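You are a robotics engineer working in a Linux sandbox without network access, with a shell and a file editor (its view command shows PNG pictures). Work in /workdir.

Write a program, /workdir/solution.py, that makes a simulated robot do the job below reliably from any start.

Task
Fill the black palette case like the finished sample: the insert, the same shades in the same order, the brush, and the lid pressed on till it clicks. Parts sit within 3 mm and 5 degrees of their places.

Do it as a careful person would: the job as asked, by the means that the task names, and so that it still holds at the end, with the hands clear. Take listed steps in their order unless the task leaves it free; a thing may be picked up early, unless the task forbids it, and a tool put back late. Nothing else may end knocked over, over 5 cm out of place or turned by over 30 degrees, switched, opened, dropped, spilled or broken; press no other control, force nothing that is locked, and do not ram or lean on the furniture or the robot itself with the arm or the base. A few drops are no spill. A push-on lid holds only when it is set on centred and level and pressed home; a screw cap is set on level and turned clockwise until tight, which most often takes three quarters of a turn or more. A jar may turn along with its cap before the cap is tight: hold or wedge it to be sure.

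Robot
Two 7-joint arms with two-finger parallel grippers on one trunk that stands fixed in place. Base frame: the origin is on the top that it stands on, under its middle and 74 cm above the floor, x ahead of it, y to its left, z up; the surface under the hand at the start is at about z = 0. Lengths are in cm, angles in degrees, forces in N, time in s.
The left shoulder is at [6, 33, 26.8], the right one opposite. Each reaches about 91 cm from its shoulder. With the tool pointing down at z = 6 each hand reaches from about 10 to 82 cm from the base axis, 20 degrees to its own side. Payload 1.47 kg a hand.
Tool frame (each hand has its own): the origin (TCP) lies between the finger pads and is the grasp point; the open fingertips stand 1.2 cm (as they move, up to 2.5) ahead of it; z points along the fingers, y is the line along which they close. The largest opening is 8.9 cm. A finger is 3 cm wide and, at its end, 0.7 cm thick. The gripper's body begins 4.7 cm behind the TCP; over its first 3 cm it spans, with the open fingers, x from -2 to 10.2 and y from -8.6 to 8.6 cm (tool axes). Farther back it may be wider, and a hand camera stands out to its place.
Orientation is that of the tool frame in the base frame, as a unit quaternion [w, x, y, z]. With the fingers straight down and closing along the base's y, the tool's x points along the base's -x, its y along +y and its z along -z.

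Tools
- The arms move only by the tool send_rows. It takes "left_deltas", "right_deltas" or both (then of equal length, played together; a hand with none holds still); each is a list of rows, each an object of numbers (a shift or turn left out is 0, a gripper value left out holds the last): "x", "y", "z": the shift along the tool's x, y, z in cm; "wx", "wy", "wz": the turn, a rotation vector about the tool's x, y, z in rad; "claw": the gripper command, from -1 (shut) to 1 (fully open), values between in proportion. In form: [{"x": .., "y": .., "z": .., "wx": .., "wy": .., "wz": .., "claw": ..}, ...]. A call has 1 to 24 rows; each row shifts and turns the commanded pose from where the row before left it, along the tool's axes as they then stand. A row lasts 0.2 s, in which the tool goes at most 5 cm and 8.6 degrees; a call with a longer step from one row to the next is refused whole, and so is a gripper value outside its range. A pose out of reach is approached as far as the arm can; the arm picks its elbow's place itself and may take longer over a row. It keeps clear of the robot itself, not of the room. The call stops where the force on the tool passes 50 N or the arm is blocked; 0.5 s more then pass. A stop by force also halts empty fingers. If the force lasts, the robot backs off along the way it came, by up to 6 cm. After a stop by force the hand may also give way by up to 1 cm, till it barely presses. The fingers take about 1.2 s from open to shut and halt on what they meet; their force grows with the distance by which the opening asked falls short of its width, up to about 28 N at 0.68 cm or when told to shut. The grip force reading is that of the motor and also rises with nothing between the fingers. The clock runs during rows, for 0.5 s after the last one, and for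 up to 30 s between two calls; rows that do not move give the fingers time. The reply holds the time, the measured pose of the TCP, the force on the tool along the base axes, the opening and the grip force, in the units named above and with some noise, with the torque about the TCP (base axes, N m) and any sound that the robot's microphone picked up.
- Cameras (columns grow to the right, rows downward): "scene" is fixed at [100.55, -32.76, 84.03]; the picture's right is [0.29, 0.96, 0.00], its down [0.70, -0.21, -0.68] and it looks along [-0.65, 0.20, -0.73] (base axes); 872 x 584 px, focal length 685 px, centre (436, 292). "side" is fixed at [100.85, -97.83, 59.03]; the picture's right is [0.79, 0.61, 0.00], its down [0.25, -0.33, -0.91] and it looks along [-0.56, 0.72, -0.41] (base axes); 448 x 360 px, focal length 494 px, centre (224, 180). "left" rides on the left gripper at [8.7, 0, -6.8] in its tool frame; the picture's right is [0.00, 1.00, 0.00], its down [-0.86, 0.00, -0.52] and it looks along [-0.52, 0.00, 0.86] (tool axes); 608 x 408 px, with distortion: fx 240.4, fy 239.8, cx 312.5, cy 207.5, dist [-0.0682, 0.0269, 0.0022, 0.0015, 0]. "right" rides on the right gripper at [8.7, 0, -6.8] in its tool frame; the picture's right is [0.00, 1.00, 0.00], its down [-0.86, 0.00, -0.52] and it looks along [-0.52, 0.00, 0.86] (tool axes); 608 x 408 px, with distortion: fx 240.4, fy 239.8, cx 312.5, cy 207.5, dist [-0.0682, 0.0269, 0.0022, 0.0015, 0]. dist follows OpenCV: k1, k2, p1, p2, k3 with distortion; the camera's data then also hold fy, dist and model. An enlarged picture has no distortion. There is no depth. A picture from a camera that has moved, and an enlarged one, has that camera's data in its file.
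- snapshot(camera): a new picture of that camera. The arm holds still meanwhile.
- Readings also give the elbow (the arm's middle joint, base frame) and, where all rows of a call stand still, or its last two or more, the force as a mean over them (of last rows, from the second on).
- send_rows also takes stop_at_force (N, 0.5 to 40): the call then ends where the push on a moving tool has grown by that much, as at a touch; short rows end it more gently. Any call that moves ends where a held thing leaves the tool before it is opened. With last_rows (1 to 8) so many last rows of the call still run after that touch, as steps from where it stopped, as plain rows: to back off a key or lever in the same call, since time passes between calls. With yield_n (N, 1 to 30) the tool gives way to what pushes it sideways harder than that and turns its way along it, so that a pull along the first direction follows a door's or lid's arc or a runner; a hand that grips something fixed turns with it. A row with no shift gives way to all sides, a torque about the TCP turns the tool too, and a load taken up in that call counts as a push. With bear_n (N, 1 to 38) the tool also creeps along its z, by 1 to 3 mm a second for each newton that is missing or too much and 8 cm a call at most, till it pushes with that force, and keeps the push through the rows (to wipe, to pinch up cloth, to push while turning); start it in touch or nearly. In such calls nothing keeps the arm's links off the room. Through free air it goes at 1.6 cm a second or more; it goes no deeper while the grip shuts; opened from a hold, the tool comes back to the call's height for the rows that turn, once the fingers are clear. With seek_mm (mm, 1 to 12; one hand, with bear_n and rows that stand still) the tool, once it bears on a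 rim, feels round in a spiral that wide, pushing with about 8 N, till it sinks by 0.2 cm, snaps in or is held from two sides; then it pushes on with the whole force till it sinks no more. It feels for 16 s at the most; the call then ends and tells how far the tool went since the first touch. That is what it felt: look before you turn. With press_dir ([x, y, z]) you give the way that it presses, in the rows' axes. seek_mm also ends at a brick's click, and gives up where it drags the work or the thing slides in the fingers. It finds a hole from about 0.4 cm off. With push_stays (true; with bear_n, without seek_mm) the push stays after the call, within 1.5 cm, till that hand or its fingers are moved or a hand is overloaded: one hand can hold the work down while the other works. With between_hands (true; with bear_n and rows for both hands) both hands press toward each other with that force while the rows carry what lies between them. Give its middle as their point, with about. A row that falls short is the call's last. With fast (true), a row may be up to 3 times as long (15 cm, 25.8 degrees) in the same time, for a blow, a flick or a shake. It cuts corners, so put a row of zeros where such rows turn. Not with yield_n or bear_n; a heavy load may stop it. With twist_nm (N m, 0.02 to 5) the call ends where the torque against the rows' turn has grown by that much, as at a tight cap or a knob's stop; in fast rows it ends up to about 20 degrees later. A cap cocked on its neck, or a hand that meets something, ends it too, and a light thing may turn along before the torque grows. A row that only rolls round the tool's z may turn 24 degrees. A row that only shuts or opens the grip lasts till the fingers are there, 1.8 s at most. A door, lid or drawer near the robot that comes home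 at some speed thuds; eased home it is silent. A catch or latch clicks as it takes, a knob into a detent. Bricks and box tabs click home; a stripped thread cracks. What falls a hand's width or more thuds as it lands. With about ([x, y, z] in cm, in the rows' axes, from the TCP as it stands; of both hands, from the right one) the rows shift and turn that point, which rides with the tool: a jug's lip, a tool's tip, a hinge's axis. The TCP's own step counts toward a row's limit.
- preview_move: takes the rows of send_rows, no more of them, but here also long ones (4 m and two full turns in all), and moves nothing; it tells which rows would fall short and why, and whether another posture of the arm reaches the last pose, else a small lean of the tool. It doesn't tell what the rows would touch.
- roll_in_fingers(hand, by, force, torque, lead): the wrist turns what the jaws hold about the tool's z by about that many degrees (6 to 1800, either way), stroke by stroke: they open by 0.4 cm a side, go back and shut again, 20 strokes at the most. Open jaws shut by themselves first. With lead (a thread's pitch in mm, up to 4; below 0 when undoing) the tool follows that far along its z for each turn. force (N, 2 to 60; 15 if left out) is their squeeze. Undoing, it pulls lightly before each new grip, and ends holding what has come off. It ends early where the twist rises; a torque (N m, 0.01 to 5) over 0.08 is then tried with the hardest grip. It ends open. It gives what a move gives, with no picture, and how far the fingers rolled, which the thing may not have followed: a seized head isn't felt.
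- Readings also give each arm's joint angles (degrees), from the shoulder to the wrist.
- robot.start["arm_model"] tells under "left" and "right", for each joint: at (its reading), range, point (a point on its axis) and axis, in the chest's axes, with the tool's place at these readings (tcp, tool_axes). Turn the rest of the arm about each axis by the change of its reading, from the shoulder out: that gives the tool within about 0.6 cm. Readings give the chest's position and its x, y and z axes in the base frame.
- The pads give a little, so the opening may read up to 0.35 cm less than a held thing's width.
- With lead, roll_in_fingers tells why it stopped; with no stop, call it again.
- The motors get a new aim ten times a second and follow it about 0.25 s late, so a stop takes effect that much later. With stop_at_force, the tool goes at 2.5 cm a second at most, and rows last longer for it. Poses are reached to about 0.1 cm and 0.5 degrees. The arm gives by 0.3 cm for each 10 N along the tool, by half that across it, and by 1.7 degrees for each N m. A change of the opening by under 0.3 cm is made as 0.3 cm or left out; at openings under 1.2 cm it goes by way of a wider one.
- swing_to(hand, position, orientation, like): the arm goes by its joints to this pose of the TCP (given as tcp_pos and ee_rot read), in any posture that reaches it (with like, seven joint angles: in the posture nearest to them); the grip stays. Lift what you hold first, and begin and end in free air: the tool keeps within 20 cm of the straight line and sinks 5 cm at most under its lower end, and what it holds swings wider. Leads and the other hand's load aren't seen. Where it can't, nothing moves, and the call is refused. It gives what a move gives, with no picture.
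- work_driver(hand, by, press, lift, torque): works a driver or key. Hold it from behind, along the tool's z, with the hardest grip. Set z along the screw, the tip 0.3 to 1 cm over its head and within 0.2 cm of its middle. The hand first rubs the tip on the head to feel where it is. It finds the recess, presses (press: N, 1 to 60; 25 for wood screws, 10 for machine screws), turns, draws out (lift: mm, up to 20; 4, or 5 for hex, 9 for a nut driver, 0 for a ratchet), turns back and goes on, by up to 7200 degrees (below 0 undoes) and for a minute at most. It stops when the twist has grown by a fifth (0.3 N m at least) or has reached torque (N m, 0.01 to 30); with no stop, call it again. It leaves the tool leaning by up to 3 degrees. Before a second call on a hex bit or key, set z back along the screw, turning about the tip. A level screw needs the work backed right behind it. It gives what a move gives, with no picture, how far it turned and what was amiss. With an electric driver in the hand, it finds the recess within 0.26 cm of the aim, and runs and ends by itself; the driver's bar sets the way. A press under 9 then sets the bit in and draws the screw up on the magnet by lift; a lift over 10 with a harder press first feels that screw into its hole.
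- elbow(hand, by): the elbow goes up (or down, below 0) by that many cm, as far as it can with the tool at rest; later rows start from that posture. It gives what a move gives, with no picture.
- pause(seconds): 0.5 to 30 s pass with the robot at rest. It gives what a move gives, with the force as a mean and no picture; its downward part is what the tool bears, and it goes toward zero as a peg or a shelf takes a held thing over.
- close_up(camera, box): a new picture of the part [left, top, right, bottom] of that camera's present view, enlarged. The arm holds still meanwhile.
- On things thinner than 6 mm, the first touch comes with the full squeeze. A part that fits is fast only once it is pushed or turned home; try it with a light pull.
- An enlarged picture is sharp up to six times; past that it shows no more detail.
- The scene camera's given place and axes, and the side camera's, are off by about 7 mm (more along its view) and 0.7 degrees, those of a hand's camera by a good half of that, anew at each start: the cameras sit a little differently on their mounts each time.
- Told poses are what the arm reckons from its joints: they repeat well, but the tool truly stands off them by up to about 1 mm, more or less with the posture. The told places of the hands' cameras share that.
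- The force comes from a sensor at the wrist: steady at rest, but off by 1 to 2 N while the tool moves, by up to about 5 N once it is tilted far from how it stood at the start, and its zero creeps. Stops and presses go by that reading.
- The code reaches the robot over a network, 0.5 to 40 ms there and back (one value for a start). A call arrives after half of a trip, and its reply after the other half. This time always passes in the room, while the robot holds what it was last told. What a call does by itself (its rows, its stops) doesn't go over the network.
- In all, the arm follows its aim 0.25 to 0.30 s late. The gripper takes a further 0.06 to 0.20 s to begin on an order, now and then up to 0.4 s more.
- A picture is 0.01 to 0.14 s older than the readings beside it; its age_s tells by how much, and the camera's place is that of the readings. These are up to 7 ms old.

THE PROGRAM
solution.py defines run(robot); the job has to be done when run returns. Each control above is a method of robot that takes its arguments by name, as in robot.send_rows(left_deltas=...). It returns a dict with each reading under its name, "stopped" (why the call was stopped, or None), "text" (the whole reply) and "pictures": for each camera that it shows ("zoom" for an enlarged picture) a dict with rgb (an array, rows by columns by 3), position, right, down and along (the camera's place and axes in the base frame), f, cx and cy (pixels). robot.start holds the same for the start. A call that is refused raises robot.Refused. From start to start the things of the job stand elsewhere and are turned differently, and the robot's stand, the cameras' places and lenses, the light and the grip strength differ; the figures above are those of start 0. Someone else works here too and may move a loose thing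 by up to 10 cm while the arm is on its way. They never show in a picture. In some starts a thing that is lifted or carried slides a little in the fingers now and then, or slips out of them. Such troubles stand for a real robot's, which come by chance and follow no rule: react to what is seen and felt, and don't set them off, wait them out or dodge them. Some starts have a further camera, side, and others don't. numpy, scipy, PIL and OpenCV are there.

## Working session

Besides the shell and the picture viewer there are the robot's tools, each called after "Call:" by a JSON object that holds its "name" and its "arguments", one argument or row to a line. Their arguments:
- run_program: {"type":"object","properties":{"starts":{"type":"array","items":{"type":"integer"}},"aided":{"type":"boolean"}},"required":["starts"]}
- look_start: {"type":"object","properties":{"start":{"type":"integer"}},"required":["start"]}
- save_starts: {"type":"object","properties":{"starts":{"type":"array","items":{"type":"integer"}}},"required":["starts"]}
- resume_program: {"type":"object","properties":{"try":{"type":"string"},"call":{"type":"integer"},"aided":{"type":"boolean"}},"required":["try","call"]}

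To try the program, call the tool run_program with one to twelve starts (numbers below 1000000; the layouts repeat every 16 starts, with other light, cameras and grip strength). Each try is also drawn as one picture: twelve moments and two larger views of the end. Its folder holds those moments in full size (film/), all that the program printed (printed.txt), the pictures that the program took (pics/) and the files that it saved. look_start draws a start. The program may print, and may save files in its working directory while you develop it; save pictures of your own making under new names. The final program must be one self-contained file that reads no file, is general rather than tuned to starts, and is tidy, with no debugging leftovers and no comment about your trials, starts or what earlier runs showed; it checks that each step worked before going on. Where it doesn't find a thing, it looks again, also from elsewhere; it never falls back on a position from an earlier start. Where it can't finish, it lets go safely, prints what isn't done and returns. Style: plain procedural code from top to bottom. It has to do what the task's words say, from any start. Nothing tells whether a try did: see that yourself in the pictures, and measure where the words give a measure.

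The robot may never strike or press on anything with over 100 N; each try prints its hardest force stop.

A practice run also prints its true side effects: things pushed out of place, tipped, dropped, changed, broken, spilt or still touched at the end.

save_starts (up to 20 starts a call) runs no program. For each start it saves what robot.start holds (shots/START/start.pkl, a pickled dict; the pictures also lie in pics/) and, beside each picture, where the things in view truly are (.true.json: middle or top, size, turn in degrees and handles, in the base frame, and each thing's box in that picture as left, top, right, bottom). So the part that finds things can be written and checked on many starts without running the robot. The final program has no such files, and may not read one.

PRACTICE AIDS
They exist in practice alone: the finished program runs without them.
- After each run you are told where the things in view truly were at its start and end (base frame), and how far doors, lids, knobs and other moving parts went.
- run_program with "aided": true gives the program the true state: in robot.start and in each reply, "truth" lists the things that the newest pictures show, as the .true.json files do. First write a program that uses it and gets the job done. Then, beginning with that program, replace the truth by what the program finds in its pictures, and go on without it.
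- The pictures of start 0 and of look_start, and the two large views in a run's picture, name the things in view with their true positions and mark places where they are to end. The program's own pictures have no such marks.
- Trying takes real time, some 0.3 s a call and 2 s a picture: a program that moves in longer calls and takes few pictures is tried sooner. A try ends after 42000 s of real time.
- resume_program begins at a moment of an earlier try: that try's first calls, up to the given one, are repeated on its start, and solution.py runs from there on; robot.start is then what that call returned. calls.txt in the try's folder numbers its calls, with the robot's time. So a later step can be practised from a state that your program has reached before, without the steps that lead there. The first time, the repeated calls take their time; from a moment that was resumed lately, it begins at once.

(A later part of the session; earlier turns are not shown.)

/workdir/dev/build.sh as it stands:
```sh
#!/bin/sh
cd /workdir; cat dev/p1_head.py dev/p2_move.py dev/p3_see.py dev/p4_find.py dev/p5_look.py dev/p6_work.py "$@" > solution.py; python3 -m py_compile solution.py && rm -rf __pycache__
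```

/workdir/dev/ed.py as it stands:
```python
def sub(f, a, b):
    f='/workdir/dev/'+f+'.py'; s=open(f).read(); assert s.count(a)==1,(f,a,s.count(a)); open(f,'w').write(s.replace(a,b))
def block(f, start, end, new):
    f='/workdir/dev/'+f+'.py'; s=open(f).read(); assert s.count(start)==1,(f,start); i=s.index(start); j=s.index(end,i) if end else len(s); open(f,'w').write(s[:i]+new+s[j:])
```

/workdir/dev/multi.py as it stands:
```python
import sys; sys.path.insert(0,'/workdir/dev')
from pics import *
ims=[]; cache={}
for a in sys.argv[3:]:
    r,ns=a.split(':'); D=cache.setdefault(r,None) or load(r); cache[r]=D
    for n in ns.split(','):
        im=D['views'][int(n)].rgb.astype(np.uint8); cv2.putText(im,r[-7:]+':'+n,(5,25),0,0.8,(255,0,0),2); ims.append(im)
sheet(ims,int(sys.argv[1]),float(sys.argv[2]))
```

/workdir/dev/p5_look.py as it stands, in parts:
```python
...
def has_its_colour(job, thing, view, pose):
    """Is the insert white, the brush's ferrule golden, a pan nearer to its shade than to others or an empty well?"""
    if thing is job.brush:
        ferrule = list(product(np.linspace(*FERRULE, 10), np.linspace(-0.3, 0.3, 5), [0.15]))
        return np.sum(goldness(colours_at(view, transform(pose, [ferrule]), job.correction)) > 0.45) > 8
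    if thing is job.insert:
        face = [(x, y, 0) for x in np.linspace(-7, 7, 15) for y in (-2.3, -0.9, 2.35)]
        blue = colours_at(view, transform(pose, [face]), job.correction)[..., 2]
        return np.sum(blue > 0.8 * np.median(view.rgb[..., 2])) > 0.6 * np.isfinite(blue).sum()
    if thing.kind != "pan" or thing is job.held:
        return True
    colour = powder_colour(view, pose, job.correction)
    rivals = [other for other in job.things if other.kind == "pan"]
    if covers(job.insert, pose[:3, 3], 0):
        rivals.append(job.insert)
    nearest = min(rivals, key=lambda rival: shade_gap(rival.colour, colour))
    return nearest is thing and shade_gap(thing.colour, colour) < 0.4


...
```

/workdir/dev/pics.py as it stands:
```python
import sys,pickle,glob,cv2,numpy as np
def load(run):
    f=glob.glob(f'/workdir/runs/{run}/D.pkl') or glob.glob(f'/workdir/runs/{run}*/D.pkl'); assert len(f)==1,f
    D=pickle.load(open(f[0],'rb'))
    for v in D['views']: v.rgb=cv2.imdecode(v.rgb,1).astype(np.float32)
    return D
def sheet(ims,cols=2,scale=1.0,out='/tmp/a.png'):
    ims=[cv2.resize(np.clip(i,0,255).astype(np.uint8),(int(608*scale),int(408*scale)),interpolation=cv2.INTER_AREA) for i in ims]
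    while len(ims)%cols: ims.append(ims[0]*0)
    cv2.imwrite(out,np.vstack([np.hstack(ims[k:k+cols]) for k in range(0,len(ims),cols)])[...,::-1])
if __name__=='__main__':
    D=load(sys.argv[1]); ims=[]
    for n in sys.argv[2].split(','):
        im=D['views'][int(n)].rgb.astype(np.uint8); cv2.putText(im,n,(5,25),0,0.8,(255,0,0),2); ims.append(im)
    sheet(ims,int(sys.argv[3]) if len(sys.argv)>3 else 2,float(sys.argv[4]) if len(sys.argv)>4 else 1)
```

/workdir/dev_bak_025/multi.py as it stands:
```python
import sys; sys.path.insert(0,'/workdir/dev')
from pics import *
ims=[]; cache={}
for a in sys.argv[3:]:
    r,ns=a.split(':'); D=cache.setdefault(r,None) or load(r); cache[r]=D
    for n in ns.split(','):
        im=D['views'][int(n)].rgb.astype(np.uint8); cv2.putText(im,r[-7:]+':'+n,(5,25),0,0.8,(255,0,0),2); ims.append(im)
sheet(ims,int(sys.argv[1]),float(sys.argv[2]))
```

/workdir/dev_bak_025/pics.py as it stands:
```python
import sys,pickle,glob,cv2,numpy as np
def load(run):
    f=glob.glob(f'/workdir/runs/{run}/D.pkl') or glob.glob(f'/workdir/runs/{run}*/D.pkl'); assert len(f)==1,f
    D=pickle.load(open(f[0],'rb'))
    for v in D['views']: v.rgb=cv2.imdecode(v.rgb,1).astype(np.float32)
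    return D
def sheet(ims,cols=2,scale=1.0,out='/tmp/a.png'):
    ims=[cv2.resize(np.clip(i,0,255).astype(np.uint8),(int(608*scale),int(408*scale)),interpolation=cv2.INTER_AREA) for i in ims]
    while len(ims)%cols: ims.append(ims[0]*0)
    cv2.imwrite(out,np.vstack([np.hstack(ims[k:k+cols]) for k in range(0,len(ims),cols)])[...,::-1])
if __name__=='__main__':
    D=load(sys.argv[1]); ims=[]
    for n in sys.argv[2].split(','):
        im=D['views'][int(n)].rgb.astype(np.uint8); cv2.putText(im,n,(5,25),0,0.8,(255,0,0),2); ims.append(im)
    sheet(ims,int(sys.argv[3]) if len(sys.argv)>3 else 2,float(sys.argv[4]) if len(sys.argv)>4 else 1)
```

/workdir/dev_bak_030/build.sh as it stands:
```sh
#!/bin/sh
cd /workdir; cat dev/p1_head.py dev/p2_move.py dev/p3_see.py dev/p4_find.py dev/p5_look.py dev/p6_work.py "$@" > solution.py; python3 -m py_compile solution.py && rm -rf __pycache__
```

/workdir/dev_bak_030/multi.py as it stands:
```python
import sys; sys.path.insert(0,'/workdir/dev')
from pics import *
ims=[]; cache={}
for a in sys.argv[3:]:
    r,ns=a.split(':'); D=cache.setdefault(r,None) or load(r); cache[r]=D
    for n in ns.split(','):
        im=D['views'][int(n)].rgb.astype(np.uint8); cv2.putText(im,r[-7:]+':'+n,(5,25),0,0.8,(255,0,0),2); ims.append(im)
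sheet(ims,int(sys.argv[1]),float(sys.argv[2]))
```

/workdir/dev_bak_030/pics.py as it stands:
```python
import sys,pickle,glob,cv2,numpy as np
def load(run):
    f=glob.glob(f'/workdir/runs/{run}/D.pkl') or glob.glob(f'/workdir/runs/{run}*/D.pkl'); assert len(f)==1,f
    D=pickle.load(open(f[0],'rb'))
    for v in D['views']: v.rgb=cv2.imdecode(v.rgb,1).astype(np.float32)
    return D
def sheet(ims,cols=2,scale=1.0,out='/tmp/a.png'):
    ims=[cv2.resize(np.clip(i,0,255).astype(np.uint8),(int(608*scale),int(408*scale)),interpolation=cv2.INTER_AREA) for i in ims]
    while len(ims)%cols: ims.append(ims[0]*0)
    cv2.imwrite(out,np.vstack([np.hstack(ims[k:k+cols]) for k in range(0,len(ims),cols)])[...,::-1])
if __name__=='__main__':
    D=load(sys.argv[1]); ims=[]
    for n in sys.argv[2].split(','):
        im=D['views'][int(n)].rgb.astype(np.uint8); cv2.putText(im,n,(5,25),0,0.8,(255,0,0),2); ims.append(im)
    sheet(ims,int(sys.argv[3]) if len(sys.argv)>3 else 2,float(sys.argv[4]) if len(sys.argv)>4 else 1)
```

```bash
cd /workdir && python3 dev/audit.py '031_*' | cut -c1-1500; awk '/^> fit_in brush/{f=1} f{print}' runs/031_start49/log.txt | grep -vE '^  open|^    cand' | head -90 | cut -c1-165
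```

```text
031_start49 | pans max xy 0.11 z 0.13 t 0.6 | relF 0.5 0.5 0.2 0.3 0.4 -0.1 |  | SLIP in set_in insert; set_in insert False  t170; locate insert: 14 fits; SLIP in set_in shade 1; set_in shade 1 False  t334; locate shade 1: 6 fits; SLIP in set_in shade 2; set_in shade 2 False  t452; locate shade 2: 6 fits; SLIP in set_in shade 4; set_in shade 4 False  t633; locate shade 4: 8 fits; SLIP in set_in brush; set_in brush False  t817; locate brush: 10 fits; measure_load brush False  t875; set_in brush False  t875; measure_load brush False  t946; set_in brush False  t946; measure_load brush False  t1021; set_in brush False  t1021; measure_load brush False  t1094; set_in brush False  t1094; measure_load brush False  t1167; set_in brush False  t1167; measure_load brush False  t1241; set_in brush False  t1241; SLIP in put_back; locate brush: 6 fits; measure_load brush False  t1310; set_in brush False  t1310; measure_load brush False  t1383; set_in brush False  t1383; measure_load brush False  t1456; set_in brush False  t1456
031_start50  | relF -0.5 |  | SLIP in set_in insert; set_in insert False  t167; SLIP in set_in shade 1; set_in shade 1 False  t283
031_start51 | pans max xy 0.15 z 0.04 t 0.4 | relF 0.2 0.7 0.2 1.1 1.0 0.6 0.4 1.6 |  | SLIP in set_in insert; set_in insert False  t172; locate insert: 6 fits; SLIP in set_in shade 1; set_in shade 1 False  t296; locate shade 1: 6 fits; SLIP in set_in shade 2; set_in shade 2 False  t423; locate shade 2: 6 fits; pick_up shade 2  False  t473; locate shade 2: 5 fits; SLIP in set_in shade 3; set_in shade 3 False  t577; locate shade 3: 8 fits; SLIP in set_in shade 5; set_in shade 5 False  t753; SLIP in set_in lid; set_in lid False  t966; locate lid: 17 fits
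031_start53 | pans max xy 0.11 z 0.02 t 0.3 | relF 7.3 0.5 0.9 1.3 0.9 |  | SLIP in set_in insert; set_in insert False  t168; SLIP in set_in shade 1; set_in shade 1 False  t290; locate shade 1: 6 fits; SLIP in set_in shade 3; set_in shade 3 False  t468; locate shade 3: 6 fits; SLIP in set_in shade 4; set_in shade 4 False  t582; locate shade 4: 6 fits; SLIP in set_in shade 5; set_in shade 5 False  t700
031_start54 | pans max xy 0.10 z 0.07 t 0.3 | relF -0.3 0.1 0.2 0.7 |  | SLIP in set_in insert; set_in insert False  t164; locate insert: 6 fits; SLIP in set_in shade 2; set_in shade 2 False  t340; locate shade 2: 6 fits; SLIP in set_in shade 3; set_in shade 3 False  t454; locate shade 3: 6 fits; pick_up shade 3  False  t500; SLIP in set_in shade 4; set_in shade 4 False  t597
031_start57 | pans max xy 0.10 z 0.13 t 0.8 | relF 0.5 0.6 0.9 1.0 1.1 0.7 1.1 0.7 |  | SLIP in set_in insert; set_in insert False  t165; locate insert: 6 fits; SLIP in set_in shade 1; set_in shade 1 False  t283; locate shade 1: 6 fits; SLIP in set_in shade 3; set_in shade 3 False  t466; locate shade 3: 6 fits; SLIP in set_in shade 4; set_in shade 4 False  t588; locate shade 4: 6 fits; SLIP in set_in shade 5; set_in shade 5 False  t705; SLIP in set_in lid; set_in lid False  t914; locate lid: 6 fits
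> fit_in brush
> locate insert
  t780 send (34.30 -16.30 10.50 y-45.0 t0.0)  err [-0.03 -0.09 -0.01] [-0.13 -0.32  0.32] F [0.1, -0.3, -0.9] w 8.84 
  t781 send (42.35 -17.06 10.50 y-44.9 t0.0)  err [-0.07  0.01  0.01] [-0.    0.    0.24] F [0.0, -0.1, -0.6] w 8.84 
  t782 send (42.35 -17.06 9.47 y-44.9 t0.0)  err [ 0.01 -0.02 -0.04] [-0.04 -0.11  0.24] F [0.0, 0.2, -0.2] w 8.84 
    fit#111 insert [101] from (41.11 -19.50 2.47 y135.1 t0.6) -> (41.12 -19.44 2.43 y135.1 t0.1) q1.00
  t784 send (39.26 -20.12 9.44 y-44.9 t0.0)  err [ 0.01 -0.03 -0.06] [-0.09 -0.21  0.24] F [-0.3, 0.0, -0.7] w 8.84 
    fit#112 insert [101, 102] from (41.12 -19.44 2.43 y135.1 t0.1) -> (41.11 -19.46 2.39 y135.1 t0.2) q1.00
< locate insert  (41.11 -19.46 2.39 y135.1 t0.2) off seat (0.11 -0.01 0.00 y0.1 t0.2) t785
> locate brush
  t788 send (39.26 -20.12 10.50 y-44.9 t0.0)  err [-0.01 -0.05  0.03] [ 0.02 -0.26  0.24] F [0.1, -0.2, -0.5] w 8.84 
  t793 send (32.62 0.79 10.50 y135.0 t0.0)  err [-0.06  0.07 -0.03] [-0.06  0.15  0.33] F [0.2, 0.2, -0.8] w 8.84 
  t794 send (32.62 0.79 9.07 y135.0 t0.0)  err [-0.01  0.14 -0.08] [-0.06  0.15  0.08] F [0.1, -0.3, -0.4] w 8.84 
    fit#113 brush [103] from (33.87 3.23 2.06 y135.0 t0.0) -> (34.24 3.02 2.11 y135.2 t0.1) q0.99
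  t796 send (36.11 3.69 9.11 y135.0 t0.0)  err [-0.09  0.11 -0.02] [-0.06  0.15  0.08] F [-0.1, 0.0, -0.5] w 8.84 
    fit#114 brush [103, 104] from (34.24 3.02 2.11 y135.2 t0.1) -> (34.23 3.03 2.12 y135.0 t0.2) q1.00
< locate brush  (34.23 3.03 2.12 y135.0 t0.2) t797
> pick_up brush 
  t801 send (34.23 3.03 6.82 y135.0 t0.0)  err [ 0.04  0.04 -0.05] [ 0.04  0.11 -0.07] F [0.1, 0.0, -0.6] w 2.08 
  t802 send (34.23 3.03 5.32 y135.0 t0.0) {'stop_at_force': 4} err [-0.08  0.12 -0.02] [0.04 0.11 0.04] F [0.1, -0.4, -0.5] w 2.08 
  t803 send (34.32 3.04 5.07 y135.0 t0.1) {'stop_at_force': 3} err [ 0.    0.11 -0.08] [0.07 0.17 0.07] F [0.1, 0.0, -0.5] w 2.08 
  t804 send (34.31 3.08 4.82 y135.0 t0.1) {'stop_at_force': 3} err [ 0.03  0.08 -0.03] [0.1  0.23 0.09] F [-0.2, -0.4, -0.5] w 2.08 
  t806 send (34.28 3.10 4.57 y135.0 t0.2) {'stop_at_force': 3} err [-0.02  0.08  0.02] [0.12 0.3  0.11] F [-0.2, -0.3, -0.6] w 2.08 
  t807 send (34.30 3.08 4.32 y134.9 t0.3) {'stop_at_force': 3} err [-0.05  0.08  0.04] [0.15 0.36 0.14] F [0.1, -0.3, -0.2] w 2.08 
  t808 send (34.32 3.06 4.28 y134.9 t0.3) {'stop_at_force': 3} err [ 0.02  0.07 -0.02] [ 0.11 -0.04  0.16] F [-0.3, -0.1, -0.2] w 2.08 
  t811 send (34.32 3.06 5.78 y134.9 t0.3)  err [ 0.04  0.1  -0.02] [ 0.11 -0.04  0.16] F [-0.1, -0.3, -0.3] w 0.68 
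< pick_up brush  True (0.00 -0.00 2.14 y-0.0 t0.2) t811
> set_in brush
  t812 send (34.32 3.06 6.07 y134.9 t0.3)  err [-0.01  0.05 -0.01] [ 0.11 -0.04  0.16] F [-0.1, 0.0, -0.6] w 0.68 
  t817 send (42.22 -18.33 6.04 y135.1 t0.2)  err [-2.06 -0.91  0.04] [ 0.17  0.25 -0.04] F [-0.2, -0.3, -0.4] w 0.0 forced: the held thing left the tool at row 6
< set_in brush False  t817
> put_back 
  t819 send (41.40 -16.24 9.07 y135.1 t0.5)  err [-0.   -0.03 -0.02] [-0.11  0.04  0.  ] F [-0.1, -0.2, -0.4] w 0.0 
< put_back  False  t819
> locate insert
  t827 send (42.35 -17.02 9.40 y-44.9 t0.0)  err [ 0.01 -0.   -0.15] [0.13 0.32 0.22] F [-0.2, -0.1, -0.3] w 8.84 
    fit#115 insert [105] from (41.11 -19.46 2.39 y135.1 t0.2) -> (41.13 -19.43 2.44 y135.1 t0.1) q1.00
  t830 send (39.27 -20.10 9.45 y-44.9 t0.0)  err [ 0.01  0.02 -0.08] [0.03 0.36 0.32] F [0.0, -0.5, -0.4] w 8.84 
    fit#116 insert [105, 106] from (41.13 -19.43 2.44 y135.1 t0.1) -> (41.12 -19.44 2.41 y135.1 t0.2) q0.91
< locate insert  (41.12 -19.44 2.41 y135.1 t0.2) off seat (0.11 -0.03 0.03 y0.1 t0.2) t831
> locate brush
  t834 send (42.66 -13.81 8.27 y-44.9 t0.0)  err [ 0.06  0.05 -0.1 ] [0.18 0.42 0.51] F [0.1, -0.2, -0.4] w 8.84 
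    fit#117 brush [107] from (41.42 -16.25 1.26 y135.1 t0.0) -> (41.36 -16.19 0.95 y134.9 t0.7) q0.20
    fit#118 brush [107] from (41.69 -15.75 2.06 y129.0 t0.0) -> (41.52 -15.62 2.23 y129.8 t0.4) q0.12
    fit#119 brush [107] from (40.62 -14.79 1.26 y129.0 t0.0) -> (40.45 -14.68 1.48 y129.6 t0.5) q0.41
    fit#120 brush [107] from (40.45 -14.68 1.48 y129.6 t0.5) -> (40.46 -14.69 1.49 y129.5 t0.9) q0.41
  t841 send (40.17 -18.69 8.27 y135.1 t0.0)  err [ 0.04 -0.01 -0.13] [-0.3  -0.12  0.51] F [0.3, -0.2, -0.8] w 8.84 
    fit#121 brush [108] from (41.42 -16.25 1.26 y135.1 t0.0) -> (41.49 -16.25 1.57 y135.0 t0.3) q0.20
    fit#122 brush [108] from (35.60 -13.17 2.06 y-141.0 t0.0) -> (36.00 -12.95 2.18 y-141.0 t0.4) q0.34
    fit#123 brush [108] from (35.76 -13.23 1.26 y-141.0 t0.0) -> (35.98 -13.08 1.41 y-140.3 t0.3) q0.33
    fit#124 brush [108] from (36.00 -12.95 2.18 y-141.0 t0.4) -> (36.01 -12.91 2.37 y-141.2 t0.8) q0.34
  t844 send (40.17 -18.69 10.50 y135.1 t0.0)  err [-0.03 -0.05 -0.09] [-0.19 -0.17  0.36] F [-0.4, -0.2, -0.3] w 8.84 
  t851 send (36.88 -11.14 21.57 y-45.0 t14.0)  err [ 0.03 -0.04 -0.09] [0.04 0.05 0.23] F [-0.1, -0.3, -0.7] w 8.84 
  t855 send (41.01 -7.92 9.07 y-45.0 t0.0)  err [ 0.04 -0.07 -0.13] [0.19 0.17 0.33] F [-0.1, -0.3, -0.2] w 8.84 
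    fit#125 brush [110] from (39.76 -10.36 2.06 y135.0 t0.0) -> (39.52 -10.19 1.16 y134.5 t0.8) q1.00
  t857 send (37.66 -10.86 8.17 y-45.0 t0.0)  err [ 0.02 -0.05 -0.12] [-0.11  0.04  0.33] F [0.5, -0.2, -0.3] w 8.84 
    fit#126 brush [110, 111] from (39.52 -10.19 1.16 y134.5 t0.8) -> (39.55 -10.20 1.21 y134.5 t1.3) q1.00
< locate brush  (39.55 -10.20 1.21 y134.5 t1.3) t858
> pick_up brush 
  t862 send (39.55 -10.20 5.91 y-45.5 t0.0)  err [ 0.04 -0.07 -0.16] [0.04 0.11 0.34] F [0.3, -0.5, -0.4] w 1.36 
  t864 send (39.55 -10.20 4.41 y-45.5 t0.0) {'stop_at_force': 4} err [ 0.04 -0.04 -0.15] [0.19 0.17 0.34] F [-0.1, -0.1, -0.5] w 1.36 
  t865 send (39.58 -10.20 4.16 y-45.7 t0.2) {'stop_at_force': 3} err [ 0.07 -0.07 -0.1 ] [0.31 0.27 0.54] F [0.1, -0.4, -0.2] w 1.36 
  t866 send (39.62 -10.20 3.91 y-45.9 t0.3) {'stop_at_force': 3} err [ 0.08 -0.08 -0.12] [0.43 0.37 0.28] F [0.2, -0.4, 0.4] w 1.36 
  t868 send (39.65 -10.20 3.66 y-45.8 t0.5) {'stop_at_force': 3} err [ 0.06  0.01 -0.07] [0.29 0.45 0.45] F [0.6, -0.3, 0.2] w 1.36 
  t868 send (39.61 -10.22 3.48 y-45.9 t0.5) {'stop_at_force': 3} err [ 0.   -0.02 -0.13] [0.25 0.54 0.53] F [-0.2, -0.4, 0.0] w 1.36 
  t872 send (39.61 -10.22 4.98 y-45.9 t0.5)  err [ 0.11 -0.03 -0.12] [0.27 0.29 0.49] F [0.0, -0.5, -0.4] w 0.68 
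< pick_up brush  True (0.00 0.00 2.14 y180.0 t1.3) t872
> set_in brush
  t873 send (39.61 -10.22 6.20 y-45.9 t0.5)  err [ 0.11 -0.03 -0.08] [0.27 0.29 0.49] F [0.2, -0.2, -0.4] w 0.68 
  t874 send (42.27 -18.35 6.07 y-44.9 t1.3)  err [ 0.03  0.01 -0.1 ] [0.4  0.24 0.31] F [-0.1, -0.7, -0.1] w 0.68 
> measure_load brush
    fit#127 brush [112] from (42.21 -18.29 3.84 y135.4 t0.5) -> (42.16 -18.25 3.84 y135.1 t0.8) q1.00
    fit#128 brush [112] from (42.16 -18.25 3.84 y135.1 t0.8) -> (42.18 -18.28 3.85 y135.0 t1.6) q1.00
< measure_load brush False (0.00 0.00 2.14 y180.0 t1.3) t875
< set_in brush False  t875
> put_back 
  t881 send (34.23 3.03 6.16 y135.0 t0.0)  err [-0.03  0.12 -0.05] [-0.11  0.04  0.19] F [0.1, -0.8, -0.3] w 0.68 
  t882 send (34.23 3.03 5.76 y135.0 t0.0)  err [-0.04  0.12 -0.04] [-0.04 -0.11  0.04] F [-0.1, -0.7, -0.5] w 0.68 
  t883 send (34.30 3.06 5.51 y135.0 t0.1) {'stop_at_force': 3} err [-0.08  0.12 -0.01] [-0.07 -0.17  0.07] F [0.1, -0.2, -0.4] w 0.68 
  t884 send (34.35 3.05 5.26 y135.0 t0.1) {'stop_at_force': 3} err [-0.12  0.16 -0.  ] [-0.1  -0.23  0.09] F [0.1, -0.1, -0.4] w 0.68 
  t885 send (34.40 3.05 5.01 y135.0 t0.2) {'stop_at_force': 3} err [-0.06  0.09 -0.  ] [-0.12 -0.3   0.11] F [0.0, -0.5, -0.2] w 0.68 
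  t886 send (34.37 3.05 4.76 y134.9 t0.3) {'stop_at_force': 3} err [-0.04  0.11  0.02] [-0.15 -0.36  0.14] F [-0.1, -0.2, -0.1] w 0.68 
  t887 send (34.35 3.06 4.51 y134.9 t0.3) {'stop_at_force': 3} err [-0.1   0.1   0.01] [-0.18 -0.42  0.16] F [-0.2, -0.4, -0.3] w 0.68 
  t889 send (34.37 3.04 4.26 y134.9 t0.4) {'stop_at_force': 3} err [-0.13  0.08  0.16] [-0.2  -0.49  0.19] F [-0.1, -0.5, -0.1] w 0.68 stopped in row 3 (right hand):
> let_go 
  t900 send (34.22 3.08 7.42 y135.1 t0.1)  err [0.01 0.09 0.06] [0. 0. 0.] F [-0.2, -0.7, -0.3] w 2.08 
> clings brush
    fit#129 brush [113] from (33.65 2.51 5.32 y-44.9 t1.4) -> (34.01 2.81 5.31 y-45.4 t1.3) q0.12
    fit#130 brush [113] from (34.66 3.52 5.32 y-44.9 t1.4) -> (34.58 3.33 5.32 y-43.7 t1.6) q0.18
< clings brush False  t901
```

```bash
cd /workdir && for r in 50 53 54; do echo == $r; tac runs/031_start$r/log.txt | awk '{print} /left the tool/{exit}' | tac | grep -E 'left the tool|fit#.* pan|cand pan' | head -7 | cut -c1-170; done
```

```text
== 50
  t283 send (41.50 -20.86 6.05 y-45.0 t0.0)  err [-9.66 -1.94 -0.  ] [-0.15 -0.06  0.35] F [-0.2, 0.4, 0.2] w 1.77 forced: the held thing left the tool at row 1
    fit#29 pan [36] from (47.01 -29.03 1.26 y-44.7 t0.0) -> (46.91 -29.22 1.28 y-44.7 t0.3) q0.03
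    cand pan 36 2.5 0.52(44.6 -29.2 0)
    cand pan 36 1.3 0.60(43.6 -29.0 0)
    fit#30 pan [36] from (46.91 -29.22 1.28 y-44.7 t0.3) -> (46.88 -29.36 1.29 y-44.7 t0.6) q0.05
    fit#31 pan [37] from (47.01 -29.03 1.26 y-44.7 t0.0) -> (47.51 -28.97 1.47 y-44.7 t1.1) q0.04
    cand pan 37 2.5 0.51(44.3 -29.0 0)
== 53
  t700 send (32.75 -12.41 6.06 y135.0 t0.0)  err [-19.74  -8.73  -0.15] [   0.29   -0.12 -148.91] F [-0.1, 0.2, 0.3] w 1.76 forced: the held thing left the tool at row 1
    fit#95 pan [93] from (49.83 -25.62 1.27 y-13.9 t0.0) -> (49.99 -25.21 0.94 y-12.6 t17.1) q0.09
    cand pan 93 2.5 0.85(49.4 -24.1 0)
    cand pan 93 1.3 0.86(48.8 -23.6 0)
    fit#96 pan [93] from (49.99 -25.21 0.94 y-12.6 t17.1) -> (50.02 -25.18 0.94 y-12.4 t19.2) q0.08
    fit#97 pan [94] from (49.83 -25.62 1.27 y-13.9 t0.0) -> (49.52 -24.28 2.25 y-13.9 t0.2) q1.00
    cand pan 94 2.5 0.89(49.6 -24.2 0) 0.73(49.9 -26.9 0)
== 54
  t597 send (34.98 -14.22 6.06 y-45.0 t0.0)  err [-1.83  1.15  0.02] [-0.11  0.04 -0.06] F [-0.2, -0.3, 0.3] w 1.75 forced: the held thing left the tool at row 5
    fit#83 pan [81] from (37.08 -14.70 1.27 y-45.0 t0.0) -> (37.17 -14.69 1.23 y-45.0 t0.1) q0.01
    cand pan 81 2.5 0.92(37.1 -16.2 0) 0.48(39.1 -14.7 0)
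    cand pan 81 1.3 0.93(36.7 -16.0 0) 0.48(37.9 -14.4 0)
    fit#84 pan [81] from (37.17 -14.69 1.23 y-45.0 t0.1) -> (37.17 -14.69 1.23 y-45.0 t0.1) q0.00
    fit#85 pan [82] from (37.08 -14.70 1.27 y-45.0 t0.0) -> (37.07 -14.40 1.20 y-45.0 t0.9) q0.04
    cand pan 82 2.5 0.83(37.0 -16.3 0) 0.58(36.7 -12.9 0) 0.56(38.4 -14.5 0)
```

```bash
cd /workdir && python3 dev/multi.py 2 0.9 031_start49:112 031_start50:38 031_start53:95 031_start54:83
```

```text
(no output)
```

View /tmp/a.png

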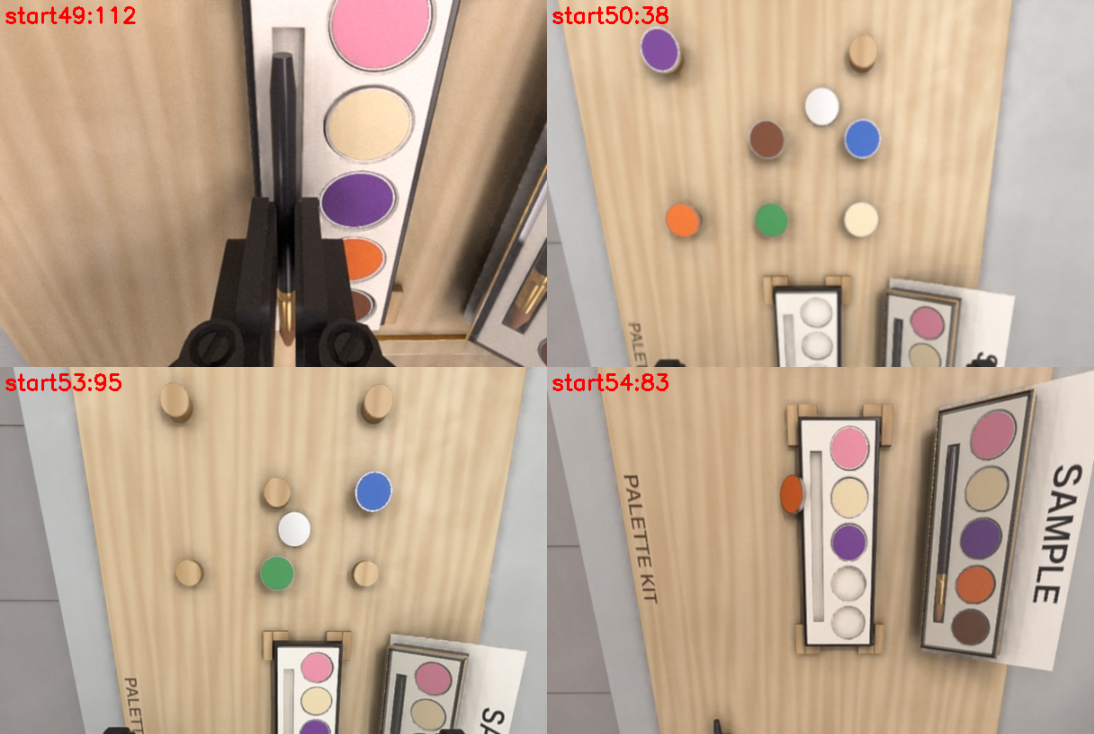

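```bash
cd /workdir && cat > /tmp/e.py <<'E'
exec(open('/workdir/dev/ed.py').read())
sub('p5_look','''    if thing is job.brush:
        ferrule =''','''    if thing is job.held or thing.kind in ("case", "lid"):
        return True
    if thing is job.brush:
        ferrule =''')
sub('p5_look','''    if thing.kind != "pan" or thing is job.held:
        return True
''','')
E
python3 /tmp/e.py && dev/build.sh dev/debug.py && sed -n 8,26p dev/p5_look.py; for d in runs/0{1,2}*; do [ -f $d/log.txt ] && echo $d $(grep -c '^> set_in' $d/log.txt) $(grep 'left the tool' $d/log.txt | grep -vc forced); done | awk '{c+=$2; s+=$3; if($3>0) print} END{print c,s,NR}'; grep -B4 'left the tool' runs/02[0-9]*/log.txt | grep -v forced | cut -c1-260 | tail -32
```

```text
def has_its_colour(job, thing, view, pose):
    """Is the insert white, the brush's ferrule golden, a pan nearer to its shade than to others or an empty well?"""
    if thing is job.held or thing.kind in ("case", "lid"):
        return True
    if thing is job.brush:
        ferrule = list(product(np.linspace(*FERRULE, 10), np.linspace(-0.3, 0.3, 5), [0.15]))
        return np.sum(goldness(colours_at(view, transform(pose, [ferrule]), job.correction)) > 0.45) > 8
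    if thing is job.insert:
        face = [(x, y, 0) for x in np.linspace(-7, 7, 15) for y in (-2.3, -0.9, 2.35)]
        blue = colours_at(view, transform(pose, [face]), job.correction)[..., 2]
        return np.sum(blue > 0.8 * np.median(view.rgb[..., 2])) > 0.6 * np.isfinite(blue).sum()
    colour = powder_colour(view, pose, job.correction)
    rivals = [other for other in job.things if other.kind == "pan"]
    if covers(job.insert, pose[:3, 3], 0):
        rivals.append(job.insert)
    nearest = min(rivals, key=lambda rival: shade_gap(rival.colour, colour))
    return nearest is thing and shade_gap(thing.colour, colour) < 0.4


runs/014_start1 6 1
runs/020_start1 14 3
runs/022_start3 10 2
runs/022_start6 9 3
runs/025_start5 17 1
runs/028_start22 9 1
runs/029_start45 10 2
358 13 56
runs/022_start6/log.txt-> put_back 
runs/022_start6/log.txt:  t453 send (26.13 -0.23 6.17 y131.2 t0.0)  err [ 5.6  -1.58  0.1 ] [0.14 0.31 0.95] F [0.1, -0.2, 0.1] w 4.27 stopped in row 5 (right hand): the held thing left the tool; the commanded pose is now the measured one
--
runs/022_start6/log.txt-    fit#80 case [74] from (37.81 -15.96 1.98 y134.9 t0.3) -> (37.82 -15.95 1.98 y134.6 t0.3) q0.00
runs/022_start6/log.txt-< check_base insert False (37.81 -15.96 1.98 y134.9 t0.3) t717
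runs/022_start6/log.txt-< set_in insert False  t717
runs/022_start6/log.txt-> put_back 
runs/022_start6/log.txt:  t720 send (26.22 -0.07 6.20 y131.2 t0.0)  err [-1.75 -7.77  0.02] [ -0.19   0.5  -80.84] F [0.1, -0.1, 0.0] w 4.3 stopped in row 13 (right hand): the held thing left the tool; the commanded pose is now the measured one
--
runs/025_start5/log.txt-  t311 send (44.66 -28.99 6.05 y-44.6 t0.0)  err [ 0.04 -0.07  0.03] [-0.11  0.04  0.08] F [0.4, -0.6, -0.3] w 2.6 
runs/025_start5/log.txt-< pick_up shade 2  True (-0.00 0.00 2.03 y0.0 t0.3) t311
runs/025_start5/log.txt-> set_in shade 2
runs/025_start5/log.txt-  t312 send (44.66 -28.99 7.54 y-44.6 t0.0)  err [ 0.07 -0.11 -0.01] [-0.11  0.04  0.08] F [0.5, -0.3, -0.4] w 2.6 
runs/025_start5/log.txt:  t313 send (39.52 -18.75 7.54 y-44.9 t0.0)  err [-5.39 -1.92  0.01] [-0.09 -0.21 -0.19] F [0.6, -0.3, -0.3] w 1.75 stopped in row 3 (right hand): the held thing left the tool; the commanded pose is now the measured one
--
runs/028_start22/log.txt-  t638 send (9.58 -10.19 4.65 y56.9 t6.1)  err [-0.03 -0.    0.15] [-0.05  0.38 -0.09] F [0.2, 0.3, -0.7] w 5.8 
runs/028_start22/log.txt-< pick_up lid  True (0.00 0.00 1.98 y0.0 t0.0) t638
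runs/028_start22/log.txt-> set_in lid
runs/028_start22/log.txt-  t639 send (9.58 -10.19 7.79 y56.9 t6.1)  err [ 0.01 -0.04  0.17] [-0.05  0.38 -0.09] F [0.0, 0.1, -1.0] w 5.8 
runs/028_start22/log.txt:  t642 send (42.37 -9.60 7.79 y-44.8 t0.0)  err [ 0.36 -0.46  0.  ] [0.19 0.17 1.86] F [0.1, 0.2, 0.0] w 5.01 stopped in row 14 (right hand): the held thing left the tool; the commanded pose is now the measured one
--
runs/029_start45/log.txt-  open 1.80 -> 2.6 22.5 F [0.1, -0.3, 0.1] (54.34 -19.07 4.60 y-45.1 t0.2)
runs/029_start45/log.txt-  t431 send (54.33 -19.22 6.04 y-45.3 t0.2)  err [0.08 0.06 0.07] [-0.04 -0.09  0.2 ] F [0.3, -0.2, -0.2] w 2.6 
runs/029_start45/log.txt-< pick_up shade 4  True (0.00 -0.00 2.03 y-0.0 t0.0) t431
runs/029_start45/log.txt-> set_in shade 4
runs/029_start45/log.txt:  t433 send (34.95 -14.27 6.08 y-44.9 t0.0)  err [-5.3   3.1   0.05] [-0.19 -0.17  0.21] F [0.0, -0.1, 0.1] w 1.79 stopped in row 7 (right hand): the held thing left the tool; the commanded pose is now the measured one
--
runs/029_start45/log.txt-  open 5.00 -> 5.8 26.9 F [0.0, -0.5, -0.1] (18.31 -5.79 3.36 y135.0 t0.1)
runs/029_start45/log.txt-  t729 send (18.34 -5.75 4.87 y134.8 t0.4)  err [-0.    0.07  0.06] [0.28 0.08 0.15] F [0.3, -0.3, -0.6] w 5.8 
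runs/029_start45/log.txt-< pick_up lid  True (0.00 0.00 1.92 y0.0 t0.7) t729
runs/029_start45/log.txt-> set_in lid
runs/029_start45/log.txt:  t730 send (18.34 -5.75 9.08 y134.8 t0.4)  err [-0.02  0.05 -0.  ] [ 0.24 -0.02  0.15] F [0.2, -0.1, -0.3] w 4.84 stopped in row 5 (right hand): the held thing left the tool; the commanded pose is now the measured one
```

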